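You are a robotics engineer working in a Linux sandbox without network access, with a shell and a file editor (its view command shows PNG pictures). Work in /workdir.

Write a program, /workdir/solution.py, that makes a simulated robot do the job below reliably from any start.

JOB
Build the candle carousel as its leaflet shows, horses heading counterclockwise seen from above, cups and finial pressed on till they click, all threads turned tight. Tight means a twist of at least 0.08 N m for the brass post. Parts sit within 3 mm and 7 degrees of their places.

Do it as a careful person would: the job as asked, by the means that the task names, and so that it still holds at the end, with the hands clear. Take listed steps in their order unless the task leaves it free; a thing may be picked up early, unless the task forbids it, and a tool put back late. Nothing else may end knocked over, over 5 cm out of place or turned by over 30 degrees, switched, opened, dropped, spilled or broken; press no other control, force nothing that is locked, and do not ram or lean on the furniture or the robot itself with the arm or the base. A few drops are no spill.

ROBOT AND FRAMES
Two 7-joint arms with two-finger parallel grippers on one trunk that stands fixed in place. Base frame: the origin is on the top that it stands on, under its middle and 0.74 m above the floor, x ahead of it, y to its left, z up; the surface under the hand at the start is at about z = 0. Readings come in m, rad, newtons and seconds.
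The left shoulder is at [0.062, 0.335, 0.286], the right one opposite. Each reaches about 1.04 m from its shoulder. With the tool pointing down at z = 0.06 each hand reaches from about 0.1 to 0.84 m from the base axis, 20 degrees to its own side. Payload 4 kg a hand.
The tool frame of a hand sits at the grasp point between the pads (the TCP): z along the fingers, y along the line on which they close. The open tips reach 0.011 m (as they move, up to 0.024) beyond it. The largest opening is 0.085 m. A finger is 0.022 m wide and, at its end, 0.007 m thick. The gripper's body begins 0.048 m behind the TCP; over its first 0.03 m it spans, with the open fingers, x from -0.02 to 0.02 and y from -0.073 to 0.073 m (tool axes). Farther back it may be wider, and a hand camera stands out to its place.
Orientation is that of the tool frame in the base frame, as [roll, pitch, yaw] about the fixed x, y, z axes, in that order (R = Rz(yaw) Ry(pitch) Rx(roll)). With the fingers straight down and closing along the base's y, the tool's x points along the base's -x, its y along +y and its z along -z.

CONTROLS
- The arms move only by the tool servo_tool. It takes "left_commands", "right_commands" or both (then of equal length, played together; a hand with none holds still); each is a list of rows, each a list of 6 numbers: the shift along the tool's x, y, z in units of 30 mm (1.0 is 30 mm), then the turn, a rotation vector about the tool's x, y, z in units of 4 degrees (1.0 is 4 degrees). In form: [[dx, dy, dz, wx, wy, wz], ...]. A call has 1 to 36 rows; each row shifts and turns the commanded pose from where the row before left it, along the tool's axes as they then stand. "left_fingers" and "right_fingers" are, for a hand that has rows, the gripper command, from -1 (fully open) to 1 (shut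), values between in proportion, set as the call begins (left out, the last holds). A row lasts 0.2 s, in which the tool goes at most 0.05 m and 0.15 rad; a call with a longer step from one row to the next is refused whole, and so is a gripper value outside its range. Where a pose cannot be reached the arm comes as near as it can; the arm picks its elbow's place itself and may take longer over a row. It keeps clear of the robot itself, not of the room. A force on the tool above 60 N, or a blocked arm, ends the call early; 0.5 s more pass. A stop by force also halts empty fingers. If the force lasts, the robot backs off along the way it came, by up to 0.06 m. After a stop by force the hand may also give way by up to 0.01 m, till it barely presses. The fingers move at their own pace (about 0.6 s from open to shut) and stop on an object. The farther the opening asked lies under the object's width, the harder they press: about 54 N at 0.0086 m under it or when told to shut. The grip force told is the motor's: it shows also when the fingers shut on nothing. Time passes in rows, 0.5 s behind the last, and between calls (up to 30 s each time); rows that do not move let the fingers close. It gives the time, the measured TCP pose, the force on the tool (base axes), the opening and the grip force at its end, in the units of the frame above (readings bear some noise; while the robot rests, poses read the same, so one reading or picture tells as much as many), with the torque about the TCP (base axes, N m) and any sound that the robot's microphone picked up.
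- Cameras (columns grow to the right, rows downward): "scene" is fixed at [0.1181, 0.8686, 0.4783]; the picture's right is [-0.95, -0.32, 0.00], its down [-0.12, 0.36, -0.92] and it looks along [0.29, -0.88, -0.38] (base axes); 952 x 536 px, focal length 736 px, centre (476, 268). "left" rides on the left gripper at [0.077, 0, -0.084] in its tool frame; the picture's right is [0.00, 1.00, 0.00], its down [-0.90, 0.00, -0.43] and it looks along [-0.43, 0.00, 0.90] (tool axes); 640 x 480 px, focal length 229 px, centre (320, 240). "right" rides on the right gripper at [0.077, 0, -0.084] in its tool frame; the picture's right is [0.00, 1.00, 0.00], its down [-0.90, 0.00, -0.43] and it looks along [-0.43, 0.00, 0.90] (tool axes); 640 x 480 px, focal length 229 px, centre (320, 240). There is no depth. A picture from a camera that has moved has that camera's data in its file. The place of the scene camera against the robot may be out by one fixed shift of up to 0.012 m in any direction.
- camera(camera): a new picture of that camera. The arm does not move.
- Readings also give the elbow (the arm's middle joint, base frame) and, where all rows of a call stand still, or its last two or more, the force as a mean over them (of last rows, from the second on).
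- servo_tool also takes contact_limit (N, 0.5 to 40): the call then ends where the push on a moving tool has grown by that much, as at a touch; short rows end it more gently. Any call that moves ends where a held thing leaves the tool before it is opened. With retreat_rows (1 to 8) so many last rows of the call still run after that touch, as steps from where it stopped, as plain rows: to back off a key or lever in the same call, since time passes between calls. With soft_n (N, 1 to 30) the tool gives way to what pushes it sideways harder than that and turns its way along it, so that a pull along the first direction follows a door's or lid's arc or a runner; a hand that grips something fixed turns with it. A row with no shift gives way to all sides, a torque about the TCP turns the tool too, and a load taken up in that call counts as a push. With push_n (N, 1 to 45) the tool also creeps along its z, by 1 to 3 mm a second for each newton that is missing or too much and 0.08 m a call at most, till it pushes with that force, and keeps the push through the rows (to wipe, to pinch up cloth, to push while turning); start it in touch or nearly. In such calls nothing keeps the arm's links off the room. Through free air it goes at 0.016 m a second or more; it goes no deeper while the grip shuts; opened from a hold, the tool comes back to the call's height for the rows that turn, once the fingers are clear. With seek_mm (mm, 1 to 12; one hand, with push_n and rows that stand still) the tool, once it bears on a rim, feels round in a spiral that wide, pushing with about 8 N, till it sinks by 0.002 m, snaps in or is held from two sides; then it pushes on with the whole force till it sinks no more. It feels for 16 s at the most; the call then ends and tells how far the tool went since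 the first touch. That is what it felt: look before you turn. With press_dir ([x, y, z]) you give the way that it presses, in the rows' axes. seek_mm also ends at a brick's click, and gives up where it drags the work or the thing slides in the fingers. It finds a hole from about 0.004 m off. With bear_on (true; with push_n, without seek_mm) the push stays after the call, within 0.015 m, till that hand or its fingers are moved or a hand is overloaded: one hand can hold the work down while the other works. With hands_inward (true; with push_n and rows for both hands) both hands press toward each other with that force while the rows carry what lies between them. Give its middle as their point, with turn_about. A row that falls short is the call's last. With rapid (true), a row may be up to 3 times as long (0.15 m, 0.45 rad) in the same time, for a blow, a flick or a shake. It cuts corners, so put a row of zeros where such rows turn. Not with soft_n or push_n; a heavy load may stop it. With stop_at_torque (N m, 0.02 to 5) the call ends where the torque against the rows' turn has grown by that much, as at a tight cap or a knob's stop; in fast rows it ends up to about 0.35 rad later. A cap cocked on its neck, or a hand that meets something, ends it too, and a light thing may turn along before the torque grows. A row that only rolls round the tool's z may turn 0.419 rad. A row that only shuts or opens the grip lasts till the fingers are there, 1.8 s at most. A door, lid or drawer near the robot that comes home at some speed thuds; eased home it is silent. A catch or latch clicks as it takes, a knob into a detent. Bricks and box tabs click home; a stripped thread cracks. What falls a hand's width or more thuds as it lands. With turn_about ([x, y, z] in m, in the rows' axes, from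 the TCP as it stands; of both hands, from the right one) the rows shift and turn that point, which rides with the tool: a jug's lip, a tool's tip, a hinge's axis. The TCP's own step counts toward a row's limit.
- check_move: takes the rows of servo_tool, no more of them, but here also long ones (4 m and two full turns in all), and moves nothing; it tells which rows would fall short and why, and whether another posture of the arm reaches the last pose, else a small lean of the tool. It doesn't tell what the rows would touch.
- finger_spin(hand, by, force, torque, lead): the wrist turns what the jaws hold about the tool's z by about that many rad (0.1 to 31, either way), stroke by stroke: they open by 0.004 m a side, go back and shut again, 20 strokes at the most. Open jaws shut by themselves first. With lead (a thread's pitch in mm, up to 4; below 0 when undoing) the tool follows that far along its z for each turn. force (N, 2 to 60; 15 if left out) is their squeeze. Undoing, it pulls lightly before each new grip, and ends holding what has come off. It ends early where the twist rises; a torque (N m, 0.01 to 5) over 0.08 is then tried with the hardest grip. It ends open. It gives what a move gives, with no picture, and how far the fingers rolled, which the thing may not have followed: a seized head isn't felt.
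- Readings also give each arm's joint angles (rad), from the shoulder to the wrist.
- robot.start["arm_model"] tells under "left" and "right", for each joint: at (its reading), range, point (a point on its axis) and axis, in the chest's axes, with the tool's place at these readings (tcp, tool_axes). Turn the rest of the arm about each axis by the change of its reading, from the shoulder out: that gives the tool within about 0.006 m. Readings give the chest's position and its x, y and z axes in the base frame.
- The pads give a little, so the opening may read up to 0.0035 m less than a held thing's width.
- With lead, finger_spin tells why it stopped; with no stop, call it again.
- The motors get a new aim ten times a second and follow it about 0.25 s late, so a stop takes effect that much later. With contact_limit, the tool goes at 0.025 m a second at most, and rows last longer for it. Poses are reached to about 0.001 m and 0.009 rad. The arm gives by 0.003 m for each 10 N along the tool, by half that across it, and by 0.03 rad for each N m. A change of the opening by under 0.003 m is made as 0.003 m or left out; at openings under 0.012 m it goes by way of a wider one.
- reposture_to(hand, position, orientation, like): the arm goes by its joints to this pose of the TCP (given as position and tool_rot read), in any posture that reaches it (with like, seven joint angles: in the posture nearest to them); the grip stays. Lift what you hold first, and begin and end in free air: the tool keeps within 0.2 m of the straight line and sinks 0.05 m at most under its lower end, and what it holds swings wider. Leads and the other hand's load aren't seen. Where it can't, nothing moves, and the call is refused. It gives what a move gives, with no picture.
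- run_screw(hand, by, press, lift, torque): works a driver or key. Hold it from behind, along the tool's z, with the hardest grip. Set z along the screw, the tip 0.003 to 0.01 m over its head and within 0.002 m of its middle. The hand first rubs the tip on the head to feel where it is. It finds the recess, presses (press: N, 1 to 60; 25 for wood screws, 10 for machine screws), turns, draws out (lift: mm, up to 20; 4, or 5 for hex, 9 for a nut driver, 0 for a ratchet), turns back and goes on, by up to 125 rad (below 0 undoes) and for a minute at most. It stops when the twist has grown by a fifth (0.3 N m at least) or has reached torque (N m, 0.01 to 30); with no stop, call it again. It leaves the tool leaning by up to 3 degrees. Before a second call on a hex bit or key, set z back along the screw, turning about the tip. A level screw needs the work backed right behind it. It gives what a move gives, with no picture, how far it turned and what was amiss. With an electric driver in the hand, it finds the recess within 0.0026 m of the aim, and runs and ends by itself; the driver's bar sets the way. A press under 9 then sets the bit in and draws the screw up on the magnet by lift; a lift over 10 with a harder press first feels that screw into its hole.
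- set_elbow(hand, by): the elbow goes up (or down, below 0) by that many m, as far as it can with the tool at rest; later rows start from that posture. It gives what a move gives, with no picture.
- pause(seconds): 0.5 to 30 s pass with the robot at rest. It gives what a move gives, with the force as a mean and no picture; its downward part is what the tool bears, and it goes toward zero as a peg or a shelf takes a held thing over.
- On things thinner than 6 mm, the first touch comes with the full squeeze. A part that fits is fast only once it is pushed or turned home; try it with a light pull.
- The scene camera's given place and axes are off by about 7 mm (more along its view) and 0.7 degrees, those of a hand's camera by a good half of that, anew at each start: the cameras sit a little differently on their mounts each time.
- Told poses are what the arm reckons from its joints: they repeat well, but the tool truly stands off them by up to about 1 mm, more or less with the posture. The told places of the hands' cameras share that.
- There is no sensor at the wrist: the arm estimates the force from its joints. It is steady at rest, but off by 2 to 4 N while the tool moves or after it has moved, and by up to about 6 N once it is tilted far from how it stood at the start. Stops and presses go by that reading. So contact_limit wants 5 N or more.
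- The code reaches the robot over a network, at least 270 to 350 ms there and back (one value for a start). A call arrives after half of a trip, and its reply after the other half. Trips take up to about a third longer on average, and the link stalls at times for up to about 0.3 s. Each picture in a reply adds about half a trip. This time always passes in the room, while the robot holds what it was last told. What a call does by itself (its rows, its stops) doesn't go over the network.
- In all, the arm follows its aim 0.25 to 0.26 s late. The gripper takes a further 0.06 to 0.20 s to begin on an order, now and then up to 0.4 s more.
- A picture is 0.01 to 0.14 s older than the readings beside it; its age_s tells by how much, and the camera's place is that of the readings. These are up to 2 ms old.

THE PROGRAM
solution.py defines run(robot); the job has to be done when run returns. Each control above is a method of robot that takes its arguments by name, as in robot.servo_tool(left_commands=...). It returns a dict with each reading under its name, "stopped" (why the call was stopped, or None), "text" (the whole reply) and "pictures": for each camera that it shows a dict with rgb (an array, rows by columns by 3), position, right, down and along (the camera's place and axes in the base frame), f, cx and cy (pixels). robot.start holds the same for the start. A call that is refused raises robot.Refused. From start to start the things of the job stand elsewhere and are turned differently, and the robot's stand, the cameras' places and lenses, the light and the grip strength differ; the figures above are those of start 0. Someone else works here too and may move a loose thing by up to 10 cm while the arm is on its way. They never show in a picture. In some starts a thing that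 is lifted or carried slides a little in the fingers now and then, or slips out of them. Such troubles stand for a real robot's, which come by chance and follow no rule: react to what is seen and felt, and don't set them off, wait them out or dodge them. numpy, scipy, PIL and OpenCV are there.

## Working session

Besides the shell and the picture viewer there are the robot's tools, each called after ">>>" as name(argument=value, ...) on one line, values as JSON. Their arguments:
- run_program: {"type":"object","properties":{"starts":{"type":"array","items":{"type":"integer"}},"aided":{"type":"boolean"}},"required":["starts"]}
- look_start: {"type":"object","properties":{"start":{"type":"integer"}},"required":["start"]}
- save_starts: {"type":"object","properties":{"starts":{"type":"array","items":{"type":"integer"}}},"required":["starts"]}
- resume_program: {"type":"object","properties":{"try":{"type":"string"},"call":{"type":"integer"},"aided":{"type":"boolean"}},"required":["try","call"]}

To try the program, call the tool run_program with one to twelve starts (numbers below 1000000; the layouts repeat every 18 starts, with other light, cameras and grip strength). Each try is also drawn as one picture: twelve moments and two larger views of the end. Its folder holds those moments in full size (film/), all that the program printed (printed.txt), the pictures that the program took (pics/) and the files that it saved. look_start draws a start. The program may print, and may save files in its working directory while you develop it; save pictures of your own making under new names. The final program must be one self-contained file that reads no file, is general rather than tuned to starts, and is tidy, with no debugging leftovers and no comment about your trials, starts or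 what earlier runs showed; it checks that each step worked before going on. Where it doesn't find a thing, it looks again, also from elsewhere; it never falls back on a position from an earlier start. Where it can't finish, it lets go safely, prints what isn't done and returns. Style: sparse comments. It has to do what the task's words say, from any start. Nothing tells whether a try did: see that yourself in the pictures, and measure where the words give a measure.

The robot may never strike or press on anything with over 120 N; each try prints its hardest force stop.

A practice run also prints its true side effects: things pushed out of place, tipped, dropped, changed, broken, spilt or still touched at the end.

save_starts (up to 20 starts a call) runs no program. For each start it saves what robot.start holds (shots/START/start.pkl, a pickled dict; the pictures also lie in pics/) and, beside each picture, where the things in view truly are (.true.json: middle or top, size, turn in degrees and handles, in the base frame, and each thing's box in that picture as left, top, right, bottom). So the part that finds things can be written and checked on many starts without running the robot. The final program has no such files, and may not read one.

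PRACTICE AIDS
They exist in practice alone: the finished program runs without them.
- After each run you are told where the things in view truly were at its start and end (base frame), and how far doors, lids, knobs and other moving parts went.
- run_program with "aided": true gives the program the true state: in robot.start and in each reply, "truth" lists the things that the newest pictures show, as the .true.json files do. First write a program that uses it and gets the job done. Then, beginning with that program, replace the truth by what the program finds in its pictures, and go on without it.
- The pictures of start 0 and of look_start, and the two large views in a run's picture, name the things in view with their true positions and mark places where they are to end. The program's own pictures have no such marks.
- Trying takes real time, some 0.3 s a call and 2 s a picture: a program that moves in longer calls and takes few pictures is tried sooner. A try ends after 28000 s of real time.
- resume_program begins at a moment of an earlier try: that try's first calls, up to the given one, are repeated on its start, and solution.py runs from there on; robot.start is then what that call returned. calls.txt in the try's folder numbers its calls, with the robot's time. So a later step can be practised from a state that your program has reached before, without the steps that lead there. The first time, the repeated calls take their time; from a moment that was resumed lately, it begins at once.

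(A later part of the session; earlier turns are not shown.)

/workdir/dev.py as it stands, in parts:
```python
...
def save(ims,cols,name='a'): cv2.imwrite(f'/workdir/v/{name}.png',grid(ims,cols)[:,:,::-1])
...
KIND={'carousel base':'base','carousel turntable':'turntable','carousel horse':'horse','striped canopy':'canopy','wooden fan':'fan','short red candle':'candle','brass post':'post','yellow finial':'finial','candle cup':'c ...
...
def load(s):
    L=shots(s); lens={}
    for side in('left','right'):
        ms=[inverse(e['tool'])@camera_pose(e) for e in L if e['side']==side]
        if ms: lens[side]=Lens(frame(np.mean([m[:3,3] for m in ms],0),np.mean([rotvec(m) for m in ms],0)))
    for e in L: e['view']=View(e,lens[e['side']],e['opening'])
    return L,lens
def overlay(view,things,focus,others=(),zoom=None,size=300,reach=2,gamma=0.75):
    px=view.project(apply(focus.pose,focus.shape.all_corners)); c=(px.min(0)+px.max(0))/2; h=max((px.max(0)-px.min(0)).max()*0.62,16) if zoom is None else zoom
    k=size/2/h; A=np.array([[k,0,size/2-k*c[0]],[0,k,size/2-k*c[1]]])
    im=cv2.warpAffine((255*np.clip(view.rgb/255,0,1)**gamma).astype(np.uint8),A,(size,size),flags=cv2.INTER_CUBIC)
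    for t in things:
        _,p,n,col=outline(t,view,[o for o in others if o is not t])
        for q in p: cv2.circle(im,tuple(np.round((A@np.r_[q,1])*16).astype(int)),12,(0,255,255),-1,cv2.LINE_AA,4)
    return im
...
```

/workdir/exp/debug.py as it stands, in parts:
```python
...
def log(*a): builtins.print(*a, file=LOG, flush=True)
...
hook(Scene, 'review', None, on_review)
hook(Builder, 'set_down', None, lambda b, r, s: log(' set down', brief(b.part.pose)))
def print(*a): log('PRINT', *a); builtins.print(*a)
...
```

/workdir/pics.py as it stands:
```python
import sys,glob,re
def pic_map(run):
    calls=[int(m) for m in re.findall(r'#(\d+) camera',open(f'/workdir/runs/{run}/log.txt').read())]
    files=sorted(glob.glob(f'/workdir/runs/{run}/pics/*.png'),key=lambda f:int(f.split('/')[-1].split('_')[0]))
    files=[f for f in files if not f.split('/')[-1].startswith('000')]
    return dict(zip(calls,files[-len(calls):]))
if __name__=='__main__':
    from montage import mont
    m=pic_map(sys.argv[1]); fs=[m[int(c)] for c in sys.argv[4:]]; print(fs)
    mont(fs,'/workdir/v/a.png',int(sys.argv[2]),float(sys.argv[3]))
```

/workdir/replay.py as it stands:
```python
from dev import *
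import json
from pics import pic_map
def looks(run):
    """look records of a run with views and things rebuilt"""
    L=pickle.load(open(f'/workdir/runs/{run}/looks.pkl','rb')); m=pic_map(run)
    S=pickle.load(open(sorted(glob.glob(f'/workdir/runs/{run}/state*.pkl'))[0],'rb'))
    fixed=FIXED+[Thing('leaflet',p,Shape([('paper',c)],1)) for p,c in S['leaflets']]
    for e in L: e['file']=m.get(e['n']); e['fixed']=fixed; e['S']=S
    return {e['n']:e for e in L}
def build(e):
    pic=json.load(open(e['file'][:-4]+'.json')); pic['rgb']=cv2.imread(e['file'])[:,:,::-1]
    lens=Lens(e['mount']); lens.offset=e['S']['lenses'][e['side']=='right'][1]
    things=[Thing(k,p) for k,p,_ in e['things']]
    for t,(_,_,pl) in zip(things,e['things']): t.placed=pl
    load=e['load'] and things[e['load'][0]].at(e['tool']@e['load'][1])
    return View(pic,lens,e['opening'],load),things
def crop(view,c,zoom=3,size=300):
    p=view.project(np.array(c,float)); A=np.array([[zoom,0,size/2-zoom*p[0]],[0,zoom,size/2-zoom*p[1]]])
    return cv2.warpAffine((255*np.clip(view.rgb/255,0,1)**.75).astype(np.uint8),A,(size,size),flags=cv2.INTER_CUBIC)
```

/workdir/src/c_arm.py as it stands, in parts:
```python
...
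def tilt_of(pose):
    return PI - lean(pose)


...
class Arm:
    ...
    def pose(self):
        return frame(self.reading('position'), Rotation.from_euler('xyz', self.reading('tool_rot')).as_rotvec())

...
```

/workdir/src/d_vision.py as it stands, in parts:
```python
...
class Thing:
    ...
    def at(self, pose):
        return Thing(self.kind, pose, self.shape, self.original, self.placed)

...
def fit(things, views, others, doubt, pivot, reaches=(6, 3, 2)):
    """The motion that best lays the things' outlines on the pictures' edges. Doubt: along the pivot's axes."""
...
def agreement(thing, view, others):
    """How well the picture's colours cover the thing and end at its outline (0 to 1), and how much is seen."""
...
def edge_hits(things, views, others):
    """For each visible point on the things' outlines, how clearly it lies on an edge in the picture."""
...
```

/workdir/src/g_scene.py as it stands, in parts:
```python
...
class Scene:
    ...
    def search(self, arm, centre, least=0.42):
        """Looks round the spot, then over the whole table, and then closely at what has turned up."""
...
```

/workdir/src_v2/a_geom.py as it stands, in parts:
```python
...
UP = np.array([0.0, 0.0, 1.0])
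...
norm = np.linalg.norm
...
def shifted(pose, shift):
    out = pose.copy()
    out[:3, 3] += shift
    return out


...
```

```bash
cd /workdir && export OMP_NUM_THREADS=1 OPENBLAS_NUM_THREADS=1 && for s in 40 42 43 50 51; do tail -n1 runs/021_start$s/log.txt | cut -c1-100; done; cat > t15.py <<'EOF'
from replay import *
run=sys.argv[1]; L=looks(run); ims=[]
for n in map(int,sys.argv[3:]):
    e=L[n]; v,things=build(e); kind=sys.argv[2]
    t=v.load if v.load and v.load.kind==kind else min([t for t in things if t.kind==kind],key=lambda t:norm(t.middle-e['tool'][:3,3]))
    others=[o for o in e['fixed']+things if o.original is not t.original]
    ims.append(overlay(v,[t],t,others,size=380,zoom=max(60,t.shape.radius*1500)))
    print(n,np.round(t.pose[:3,3],4),np.round(agreement(t,v,others),2),[(u['centre'],u['yaw'],u['tilt']) for u in e['truth'] or [] if KIND.get(u['name'])==kind])
save(ims,min(len(ims),4))
EOF
python t15.py 021_start48 cup 142 144 146 148
```

```text
  #37 servo right=10 fingers=-1.0 t73 [ 240.6 -259.3  300.5] F [-1.  1. -0.] w85.3  
  #44 repos  t95 [ 309.7 -580.1  356.3] F [-0.  0. -1.] w85.1  
  #44 repos  t92 [ 309.8 -580.2  355.5] F [1. 0. 1.] w85.3  
  #33 servo right=12 fingers=-1.0 t74 [129.6  98.3 300.6] F [ 3.  1. -1.] w85.3  
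  #44 repos  t94 [ 310.  -579.6  356.3] F [ 1. -0. -1.] w85.2  
142 [0.0947 0.0037 0.    ] [0. 0.] [([0.274, 0.328, 0.035], -66.0, 0), ([0.391, 0.207, 0.035], -133.0, 0), ([0.272, 0.209, 0.035], 24.0, 0)]
144 [0.0947 0.0037 0.    ] [0.78 1.  ] [([0.274, 0.328, 0.035], -66.0, 0), ([0.391, 0.207, 0.035], -133.0, 0), ([0.272, 0.209, 0.035], 24.0, 0)]
146 [0.0947 0.0037 0.    ] [0.75 0.79] [([0.274, 0.328, 0.035], -66.0, 0), ([0.391, 0.207, 0.035], -133.0, 0), ([0.272, 0.209, 0.035], 24.0, 0)]
148 [0.0947 0.0037 0.    ] [0.77 1.  ] [([0.274, 0.328, 0.035], -66.0, 0), ([0.391, 0.207, 0.035], -133.0, 0), ([0.272, 0.209, 0.035], 24.0, 0)]
```

View /workdir/v/a.png

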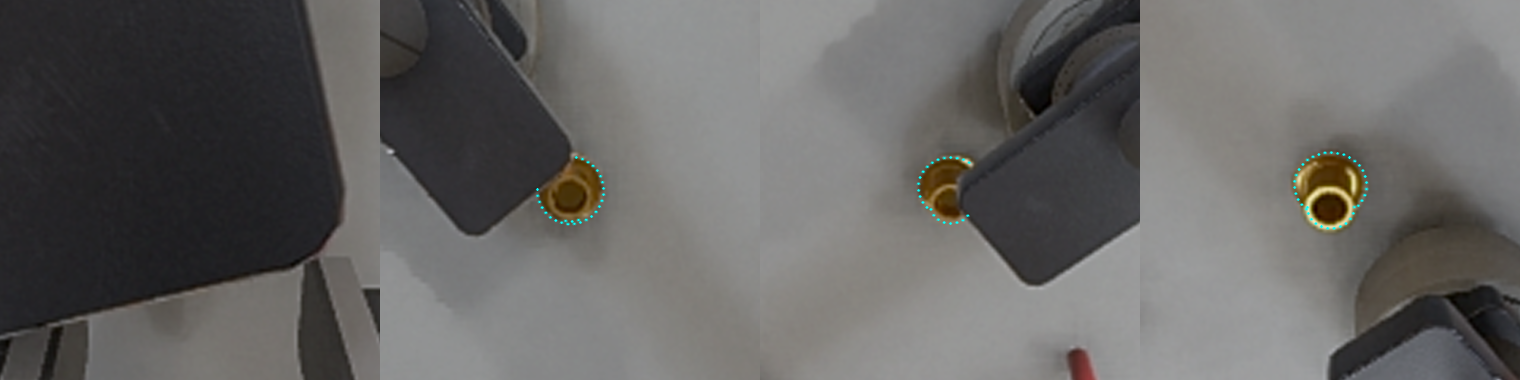

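```bash
cd /workdir && cat > seeks.py <<'EOF'
import re,sys,glob,numpy as np
rows=[]
for f in sorted(sum([glob.glob(f'runs/{p}*/log.txt') for p in sys.argv[1:]],[])):
    kind=None; cur=None
    for l in open(f):
        if l.startswith('=='): kind=l.split()[1]
        if l.startswith(' insert at'): cur=dict(run=f.split('/')[1][-7:],kind=kind,yaw=float(re.search(r'yaw (\S+)',l)[1]),seeks=[],ok=False); rows.append(cur)
        if 'seek_mm' in l and cur:
            m=re.search(r"touch': \[([^\]]*)\]",l); cur['seeks'].append(np.array(eval(m[1]))*1000 if m else np.zeros(3))
        if l.startswith(' inserted'): cur['ok']=True
for k in dict.fromkeys(r['kind'] for r in rows):
    R=[r for r in rows if r['kind']==k]; print(k,len(R),'seek',sum(bool(r['seeks']) for r in R),'fail',sum(not r['ok'] for r in R),end=': ')
    for r in R:
        if r['seeks'] and (k=='horse' or not r['ok'] or len(r['seeks'])>1):
            a=np.radians(r['yaw']); M=np.array([[np.cos(a),np.sin(a),0],[-np.sin(a),np.cos(a),0],[0,0,1]])
            print(r['run'][-2:],'OK' if r['ok'] else 'FAIL',' '.join('(%.1f,%.1f,%.1f)'%tuple(M@s) for s in r['seeks']),end='; ')
    print()
EOF
python seeks.py 019 020 021; for s in 37 41 44 46 47; do echo $s; awk '/^==/{k=$2;n=0} /in hand/{n++; if(n>1) print k,$0}' runs/021_start$s/log.txt | sed -E 's/ in hand: d \[[^]]*\] world//; s/TRUTH.*tilt ([0-9]+).*/t\1/; s/ +/ /g; s/score//' | awk '{printf "%s|", $0}' | cut -c1-1100; echo; done; grep -h "push_n=[234]5" runs/021_start4[68]/log.txt | cut -c1-130 | head -12
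```

```text
fan 8 seek 1 fail 0: 
finial 7 seek 1 fail 0: 
cup 39 seek 8 fail 0: 
post 9 seek 2 fail 0: 
turntable 12 seek 4 fail 3: 46 FAIL (2.0,0.0,-73.8) (1.2,1.4,-0.3) (-0.9,-0.3,-0.1); 46 FAIL (-1.6,2.0,-37.6) (2.4,-0.2,-77.8) (-2.9,1.8,-0.1); 46 FAIL (0.5,-0.1,-80.2) (2.2,1.6,0.1) (-6.9,6.5,0.0); 
horse 26 seek 9 fail 1: 22 OK (0.7,0.0,-5.9); 23 OK (0.1,-0.3,-6.3); 23 OK (4.0,-0.2,-4.2); 41 FAIL (-1.7,-2.4,-0.1) (-1.4,-2.8,-0.1) (-1.6,-2.7,0.0); 41 OK (1.2,1.5,-0.1); 41 OK (-0.0,0.2,-5.8); 44 OK (0.2,-0.1,-5.7); 46 OK (-0.4,-1.9,-6.2); 47 OK (0.1,0.0,-5.9); 
candle 28 seek 6 fail 0: 
canopy 7 seek 0 fail 0: 
37
cup [-0.5 -1. -0.1] [ 0. -1.1 -0. ]  0.79 t0|cup [-1.3 1.1 -1.5] [-0. -2.6 -0. ]  0.74 t0|cup [0.6 0.2 0.5] [-0. -0.2 -0. ]  0.82 t0|cup [ 0.3 1.2 -0.2] [-0. -1.9 0. ]  0.89 t0|post [ 0.6 -0.3 -1.9] [ 0. -0.4 0. ]  0.85 t0|turntable [-1.2 0.5 0.1] [ 0. -0.2 -0. ]  0.90 t0|horse [-0.2 0.3 -0.1] [-0. -3.4 -0. ]  0.74 t1|horse [0.3 0.5 0.3] [0. 0.7 0. ]  0.41 t0|horse [0. 0. 0.5] [ 0. -1.1 0. ]  0.38 t0|candle [-0.2 -3. 4.2] [-0. -1.3 -0. ]  0.76 t0|candle [5.2 3.2 5.7] [ 0. -1.2 -0. ]  0.72 t0|candle [-0.9 4.8 7.5] [-0. -1.7 -0. ]  0.81 t0|candle [-0.2 -0.6 2. ] [-0. -0.2 0. ]  0.74 t0|canopy [-0.7 0.4 -0.6] [ 0. -0. -0.]  0.63 t0|fan [-0.4 -0.8 0.3] [-0. 0.2 -0. ]  0.83 t0|finial [-1.1 -0.4 -0.4] [ 0. -0.5 -0. ]  0.81 t88|finial [-0.2 0.3 1.8] [-0. 0.6 -0. ]  0.85 t1|

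41
cup [-2.7 -2.1 4.2] [-0. -1.4 0. ]  0.85 t0|cup [-0.5 -0.3 3.1] [ 0. -4.4 0. ]  0.74 t0|cup [-1.5 -2.2 -1.1] [ 0. -7. 0.]  0.84 t0|cup [-0.1 -0.4 2.4] [ 0. -2.7 0. ]  0.86 t0|post [0.6 0.8 0.2] [ 0. -0.4 0. ]  0.81 t0|turntable [-0.9 0.7 -1.6] [-0. -1.4 0. ]  0.86 t0|horse [ 1.1 -0. -1.2] [ 0. -0.3 -0. ]  0.67 t1|horse [-0.3 1.3 1.1] [-0. -4.4 0. ]  0.71 t0|horse [3.8 4.1 4. ] [-0. 1.3 0. ]  0.57 t0|candle [ 0.8 -3.7 5.2] [0. 0.7 0. ]  0.84 t0|candle [3. 1. 3.] [ 0. -0.3 0. ]  0.79 t0|candle [ 5.7 -0. 7.5] [ 0. -5.3 -0. ]  0.72 t0|candle [0.5 1. 1.8] [0. 0.2 0. ]  0.86 t0|canopy [-0.3 -0.6 0.7] [-0. -0.2 -0. ]  0.72 t0|fan [ 0.7 -0.7 0.7] [ 0. 0. -0.]  0.79 t1|finial [ 0.2 7.1 -2.8] [ 0. 2.7 -0. ]  0.81 t1|

44
cup [-0.7 -1. 4.5] [-0. -4.1 -0. ]  0.85 t0|cup [ -6.5 3.8 -11.3] [-0. -2.8 0. ]  0.75 t0|cup [-4.6 -4.4 -7.1] [ 0. -2.6 -0. ]  0.71 t0|cup [-2.8 0.9 -2.6] [-0. -1.7 -0. ]  0.72 t0|post [ 1.7 -0.5 -2.2] [ 0. 0.6 -0. ]  0.84 t0|turntable [-1.4 1.8 -0. ] [-0. -0.1 0. ]  0.94 t0|horse [-0.2 0.6 0.7] [ 0. -5.8 0. ]  0.69 t1|horse [-1.5 -1.6 1.3] [0. 2.3 0. ]  0.49 t1|horse [-0.6 2.2 0.3] [0. 1.4 0. ]  0.66 t0|candle [-4.7 -3.6 10.6] [-0. -3.4 0. ]  0.81 t0|candle [ 0.8 -5.5 11.2] [-0. -2.3 -0. ]  0.81 t0|candle [1.8 0.7 3.6] [-0. 0.4 0. ]  0.73 t0|candle [-0.4 -1.8 1.4] [0. 3.4 0. ]  0.77 t0|canopy [ 0. -0.2 0.2] [-0. -0.1 -0. ]  0.71 t0|fan [ 0.1 0.1 -0.1] [-0. 0.1 0. ]  0.82 t0|finial [-0.1 -0.4 0. ] [ 0. -1.2 -0. ]  0.88 t87|finial [-2.3 1.1 3.3] [-0. -0.7 -0. ]  0.79 t1|

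46
cup [ 3.1 2. -3. ] [ 0. -2.4 -0. ]  0.75 t0|cup [-0.6 -0.6 1.7] [-0. -2.8 -0. ]  0.69 t0|cup [-2.5 2.3 -1.8] [-0. -6.2 -0. ]  0.73 t0|cup [1.3 1.8 0.6] [-0. -0.6 -0. ]  0.79 t0|post [ 1.8 1.7 -0.3] [-0. -0.6 -0. ]  0.84 t0|turntable [ 0.3 0.1 -6.2] [-0. 0.9 0. ]  0.92 t1|turntable [0.1 0.3 0.4] [ 0. -0.1 0. ]  0.93 t0|horse [-1.1 1.8 2.2] [ 0. -4.5 -0. ]  0.70 t0|horse [-1.1 -0.6 1.8] [0. 5.6 0. ]  0.66 t1|horse [-0.5 -1. -1.1] [ 0. -0.3 0. ]  0.65 t2|candle [-9.3 -5.3 11. ] [-0. -2.9 0. ]  0.79 t0|candle [ 2. -2.8 5.5] [ 0. -0.5 -0. ]  0.82 t0|candle [9.6 3.5 7.6] [-0. 6.7 -0. ]  0.83 t0|candle [12.8 0.2 3.5] [ 0. 5.6 -0. ]  0.78 t0|canopy [-0.2 0.7 0.1] [-0. 0. -0.]  0.64 t0|fan [-0.3 0.6 0.2] [-0. -0.1 0. ]  0.88 t1|finial [ 1.6 -0.5 3.4] [-0. -0.3 0. ]  0.83 t1|

47
cup [ 1.5 1.8 -3.1] [-0. -3.1 0. ]  0.77 t0|cup [-1.7 -1.4 -1.4] [-0. -3.2 0. ]  0.71 t0|cup [ 0.5 -1.4 -0.7] [-0. -0.3 -0. ]  0.85 t0|cup [1.2 0.1 1.3] [-0. -3.6 0. ]  0.84 t0|post [ 2.5 0.3 -0.7] [ 0. -1. 0.]  0.82 t0|turntable [0.3 0.7 0. ] [-0. -0.2 -0. ]  0.93 t0|horse [-0.5 1.7 0.7] [ 0. -1.6 -0. ]  0.66 t0|horse [1.3 4.5 1.5] [ 0. 3. -0.]  0.56 t0|horse [ 0.1 -0.6 0.6] [-0. -0.2 0. ]  0.44 t0|candle [ 0.8 -2.9 5.8] [-0. -0.4 0. ]  0.83 t0|candle [-4.3 -2.7 9.5] [ 0. -2.1 -0. ]  0.84 t0|candle [3.3 0.7 5.8] [ 0. -1.1 0. ]  0.79 t0|candle [ 3.4 -0.1 5.5] [-0. 0.2 0. ]  0.75 t0|canopy [0.1 0.1 0.3] [ 0. -0.1 -0. ]  0.62 t0|fan [ 0.1 -0.5 0.3] [-0. 0.2 0. ]  0.82 t0|finial [-0.2 -0.5 2.1] [-0. -0.1 0. ]  0.89 t0|

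  #90 servo left=5 push_n=25 t245 [380.8 125.6  58.2] F [-3.  3. 24.] w20.4  
  #91 servo left=5 push_n=35 t247 [381.3 126.2  56.3] F [-3.  4. 34.] w20.4  {'heard': 'snap'}
  #113 servo left=5 push_n=25 t298 [260.8   6.2  58.5] F [-2.  2. 24.] w20.8  
  #114 servo left=5 push_n=35 t300 [260.5   5.8  58. ] F [-5.  2. 34.] w20.8  
  #115 servo left=5 push_n=45 t302 [258.7   4.8  55.2] F [-8.  4. 44.] w20.8  {'heard': 'snap'}
  #138 servo left=5 push_n=25 t361 [380.    5.6  58.2] F [-1.  2. 26.] w20.8  
  #139 servo left=5 push_n=35 t363 [381.8   4.1  55.4] F [-2.  3. 36.] w20.8  {'heard': 'snap'}
  #162 servo right=5 push_n=25 t415 [259.6 123.   57.7] F [-2. -8. 25.] w20.8  
  #163 servo right=5 push_n=35 t417 [258.1 124.   55.7] F [ -6. -10.  34.] w20.8  {'heard': 'snap'}
  #520 servo right=5 push_n=25 t1561 [323.6  41.  219.7] F [-2. -3. 25.] w24.0  {'heard': 'snap'}
  #89 servo right=5 push_n=25 t309 [391.9 211.3  58. ] F [ -6. -10.  26.] w20.5  
  #90 servo right=5 push_n=35 t311 [391.9 211.3  57. ] F [ -7. -12.  34.] w20.5  
```

```bash
cd /workdir && export OMP_NUM_THREADS=1 OPENBLAS_NUM_THREADS=1 && grep -h "seek_mm" runs/021_start46/log.txt | cut -c1-190 | sed -n 3,8p; cat > t16.py <<'EOF'
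# offline: slide along the vertical, 1 DoF
from replay import *
def sag(v,others,extra=0):
    part=v.load; best=[]
    if extra: part=part.at(shifted(part.pose,UP*extra)); v.load=part
    drops=np.arange(-0.004,0.0161,0.002)
    hits=[edge_hits([part.at(shifted(part.pose,-UP*d))],[v],others).mean() for d in drops]
    d=drops[np.argmax(hits)]; p=part.at(shifted(part.pose,-UP*d))
    m=fit([p],[v],others,[0.0003,0.0003,0.002,0,0,0],np.eye(4),(3,2))
    return (d-m[2,3]-extra)*1000,max(hits),hits[2]
for run in sys.argv[1:]:
    L=looks(run); out=[]
    for n,e in L.items():
        if not e['load'] or e['caller'] not in('fetch','deliver','set_down') or not e['file']: continue
        v,things=build(e); others=[t for t in e['fixed']+things if t is not v.load.original]
        r=sag(v,others)
        out.append(('\n' if 0 else '| ')+'%s%d %.1f'%(v.load.kind[:3],np.degrees(tilt_of(e['tool']))*np.sign(e['tool'][2,0]),r[0]) if e['caller']=='fetch' else '%.1f(%.2f/%.2f)'%r)
    print(run,' '.join(out),flush=True)
EOF
(python t16.py 021_start37 021_start41 021_start44 & python t16.py 021_start46 021_start47 020_start27; wait)
```

```text
  #207 servo right=5 push_n=8 seek_mm=3 t619 [322.3  68.3 175.9] F [ 2.  1. -1.] w18.8  {'the right tool went since the first touch': [-0.001, 0.0017, -0.0738]}
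  #209 servo right=5 push_n=8 seek_mm=3 t638 [320.3  68.5 170.2] F [1. 0. 6.] w18.8  {'the right tool went since the first touch': [-0.0018, 0.0003, -0.0003]}
  #211 servo right=5 push_n=8 seek_mm=3 t658 [321.   68.  169.8] F [2. 2. 5.] w18.8  {'the right tool went since the first touch': [0.0007, -0.0006, -0.0001]}
  #235 servo right=5 push_n=8 seek_mm=3 t723 [322.2  64.4 281.5] F [1. 0. 0.] w18.8 stopped in row 5 (right hand): it sank and bears again, or is held fro {'the right tool went since the fir
  #237 servo right=5 push_n=8 seek_mm=3 t734 [321.1  67.2 193.3] F [ 1. -1. -0.] w18.8  {'the right tool went since the first touch': [-0.001, 0.0022, -0.0778]}
  #239 servo right=5 push_n=8 seek_mm=3 t755 [320.7  64.4 170.4] F [-4. -1.  2.] w18.8  {'the right tool went since the first touch': [-0.0001, -0.0034, -0.0001]}
021_start37 | cup0 -0.9 -0.3(0.64/0.60) | cup0 -0.8 0.8(0.81/0.81) | cup0 0.4 0.4(0.75/0.27) | cup0 -0.2 1.3(0.56/0.41) | pos0 0.3 0.5(0.61/0.61) | tur19 -0.5 -0.4(0.89/0.83) | hor40 0.8 0.1(0.48/0.47) | hor-29 -0.5 -0.6(0.58/0.58) | hor-40 -0.1 -0.5(0.66/0.66) | can0 -0.4 -0.9(0.62/0.62) | can0 -0.5 -1.0(0.38/0.38) | can0 -0.3 0.6(0.64/0.44) | can9 -0.9 -3.2(0.61/0.49) | can0 -0.4 0.2(0.83/0.83) | fan0 -0.0 -0.3(0.71/0.69) | fin2 -0.6 0.1(0.48/0.48) | fin-47 0.2 0.6(0.71/0.63)
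021_start46 | cup0 -1.3 -1.1(0.68/0.51) | cup0 1.7 0.8(0.66/0.66) | cup0 -1.3 -1.6(0.48/0.18) | cup0 0.6 0.2(0.53/0.48) | pos0 0.5 0.7(0.48/0.48) | tur9 -0.1 5.0(0.92/0.64) 9.6(0.38/0.14) 9.2(0.45/0.15) 6.1(0.61/0.51) | tur9 -0.0 -0.7(0.93/0.93) | hor30 1.1 0.6(0.60/0.57) | hor-30 0.1 -2.8(0.58/0.42) | hor39 0.1 1.8(0.52/0.31) | can0 -0.0 -1.0(0.57/0.57) | can0 -0.5 -1.8(0.65/0.47) | can0 -0.2 -0.6(0.56/0.56) | can0 -0.6 -1.2(0.42/0.42) | can0 -0.2 -0.3(0.80/0.80) | fan0 -0.3 -0.5(0.89/0.89) | fin-37 -0.3 -2.5(0.44/0.38)
021_start41 | cup0 3.2 0.8(0.78/0.56) | cup0 3.7 1.0(0.67/0.67) | cup-10 -0.3 0.1(0.56/0.56) | cup-10 2.1 -0.1(0.57/0.57) | pos0 1.9 1.4(0.67/0.67) | tur0 0.4 0.2(0.70/0.65) | hor30 1.8 0.6(0.37/0.19) 0.6(0.38/0.30) | hor29 2.9 3.9(0.31/0.11) | hor-30 -0.1 -0.4(0.54/0.54) | can0 -0.1 -0.4(0.69/0.69) | can0 -0.1 -0.5(0.40/0.40) | can-10 -1.3 -0.4(0.63/0.63) | can19 -0.7 -2.5(0.70/0.63) | can0 0.2 -0.5(0.83/0.83) | fan0 -0.1 -0.7(0.76/0.76) | fin-47 -1.1 0.7(0.32/0.30)
021_start47 | cup0 -0.4 2.2(0.78/0.53) | cup0 -0.4 0.7(0.69/0.69) | cup-9 0.4 0.0(0.59/0.59) | cup-9 1.6 1.0(0.73/0.73) | pos0 1.3 2.0(0.59/0.57) | tur0 0.4 -0.0(0.96/0.96) | hor29 1.4 0.5(0.43/0.35) | hor-30 -0.5 -0.6(0.52/0.52) | hor-40 -0.3 -0.7(0.58/0.58) | can0 -0.4 -0.6(0.69/0.69) | can0 -0.5 -0.6(0.67/0.67) | can0 -0.3 -1.8(0.59/0.59) | can0 0.2 -0.7(0.58/0.58) | can0 -0.1 -0.4(0.83/0.83) | fan10 0.2 0.1(0.94/0.94) | fin-37 -0.9 -1.6(0.61/0.56)
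021_start44 | cup0 2.4 -1.3(0.66/0.50) | cup0 -2.9 -2.8(0.42/0.20) | cup0 -2.3 -0.3(0.56/0.44) | cup0 -0.9 0.5(0.61/0.61) | pos0 4.3 1.2(0.62/0.62) | tur0 0.2 -0.1(0.70/0.53) | hor30 -0.6 -0.5(0.72/0.72) | hor-29 -0.2 -1.1(0.51/0.45) | hor-30 -0.4 -0.1(0.28/0.28) | can0 -0.1 -1.2(0.49/0.49) | can0 -0.7 -0.8(0.53/0.53) | can0 -0.4 -0.8(0.41/0.41) | can-9 -0.3 -0.3(0.75/0.75) | can0 -0.1 -0.4(0.82/0.82) | fan0 -0.3 -0.2(0.82/0.82) | fin8 0.1 -0.5(0.86/0.86) | fin-47 0.1 1.6(0.30/0.18)
020_start27 | cup0 -0.3 1.7(0.75/0.54) | cup0 -0.7 -0.8(0.73/0.33) | cup9 0.9 -0.9(0.50/0.16) | cup-10 2.5 -1.1(0.49/0.39) | pos0 0.9 -3.1(0.58/0.53) | tur20 -0.2 0.1(0.94/0.94) | hor-29 -0.1 -1.4(0.50/0.45) | hor-40 0.2 -0.1(0.68/0.68) | hor59 0.1 0.0(0.52/0.52) | hor-29 0.2 -1.6(0.52/0.42) | can0 -0.6 -0.9(0.65/0.65) | can0 -0.9 -1.2(0.67/0.67) | can9 -0.7 -1.5(0.53/0.53) | can30 -1.1 -2.7(0.55/0.55) | can0 -0.3 -2.6(0.25/0.22) | fan0 -0.2 -0.3(0.87/0.87) | fin12 -0.7 -0.2(0.81/0.81) | fin-47 -0.1 -3.3(0.48/0.48)
```

```bash
cd /workdir && export OMP_NUM_THREADS=1 OPENBLAS_NUM_THREADS=1 && grep -n "maps\|\.rgb\|sample(" src/*.py | cut -c1-170
```

```text
src/d_vision.py:41:def colour_maps(rgb):
src/d_vision.py:75:        self.rgb, self.maps = colour_maps(picture['rgb'])
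src/d_vision.py:76:        self.size = np.array(self.rgb.shape[1::-1])
src/d_vision.py:117:        mask, eye = np.zeros(self.rgb.shape[:2], np.uint8), self.pose
src/d_vision.py:127:    def sample(self, image, pixels):
src/d_vision.py:131:        return np.stack([self.sample(image[..., c], pixels) for c in range(3)], -1)
src/d_vision.py:179:        profile[k] = sum(view.sample(view.maps[COLOURS[colour]], line[k] + s * side[k]) for s in (-1, 0, 1)) / 3
src/d_vision.py:184:        rgb = np.log(view.sample(view.rgb, line[k]) + 20)
src/d_vision.py:191:        rgb = view.sample(view.rgb, pixels[:, None] + (offset[:, None] + window)[..., None] * normals[:, None])
src/d_vision.py:257:            seen = view.sample(view.maps[name], pixels[near])
src/e_find.py:36:            image = np.dstack([view.maps[c] * free for c in TRACED] + [free]).astype(np.float32)
src/e_find.py:118:        total += (view.sample(view.maps['shade'], pixels[k] - 1.5 * normals[k])
src/e_find.py:119:                  - view.sample(view.maps['shade'], pixels[k] + 1.5 * normals[k])).sum()
src/e_find.py:193:    shade = cv2.GaussianBlur(view.maps['shade'], (0, 0), 1.0)
src/e_find.py:195:    smooth = ~ndimage.binary_closing(steep, iterations=2) & (view.maps['plain'] > 0.3) & (shade > -0.45)
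```

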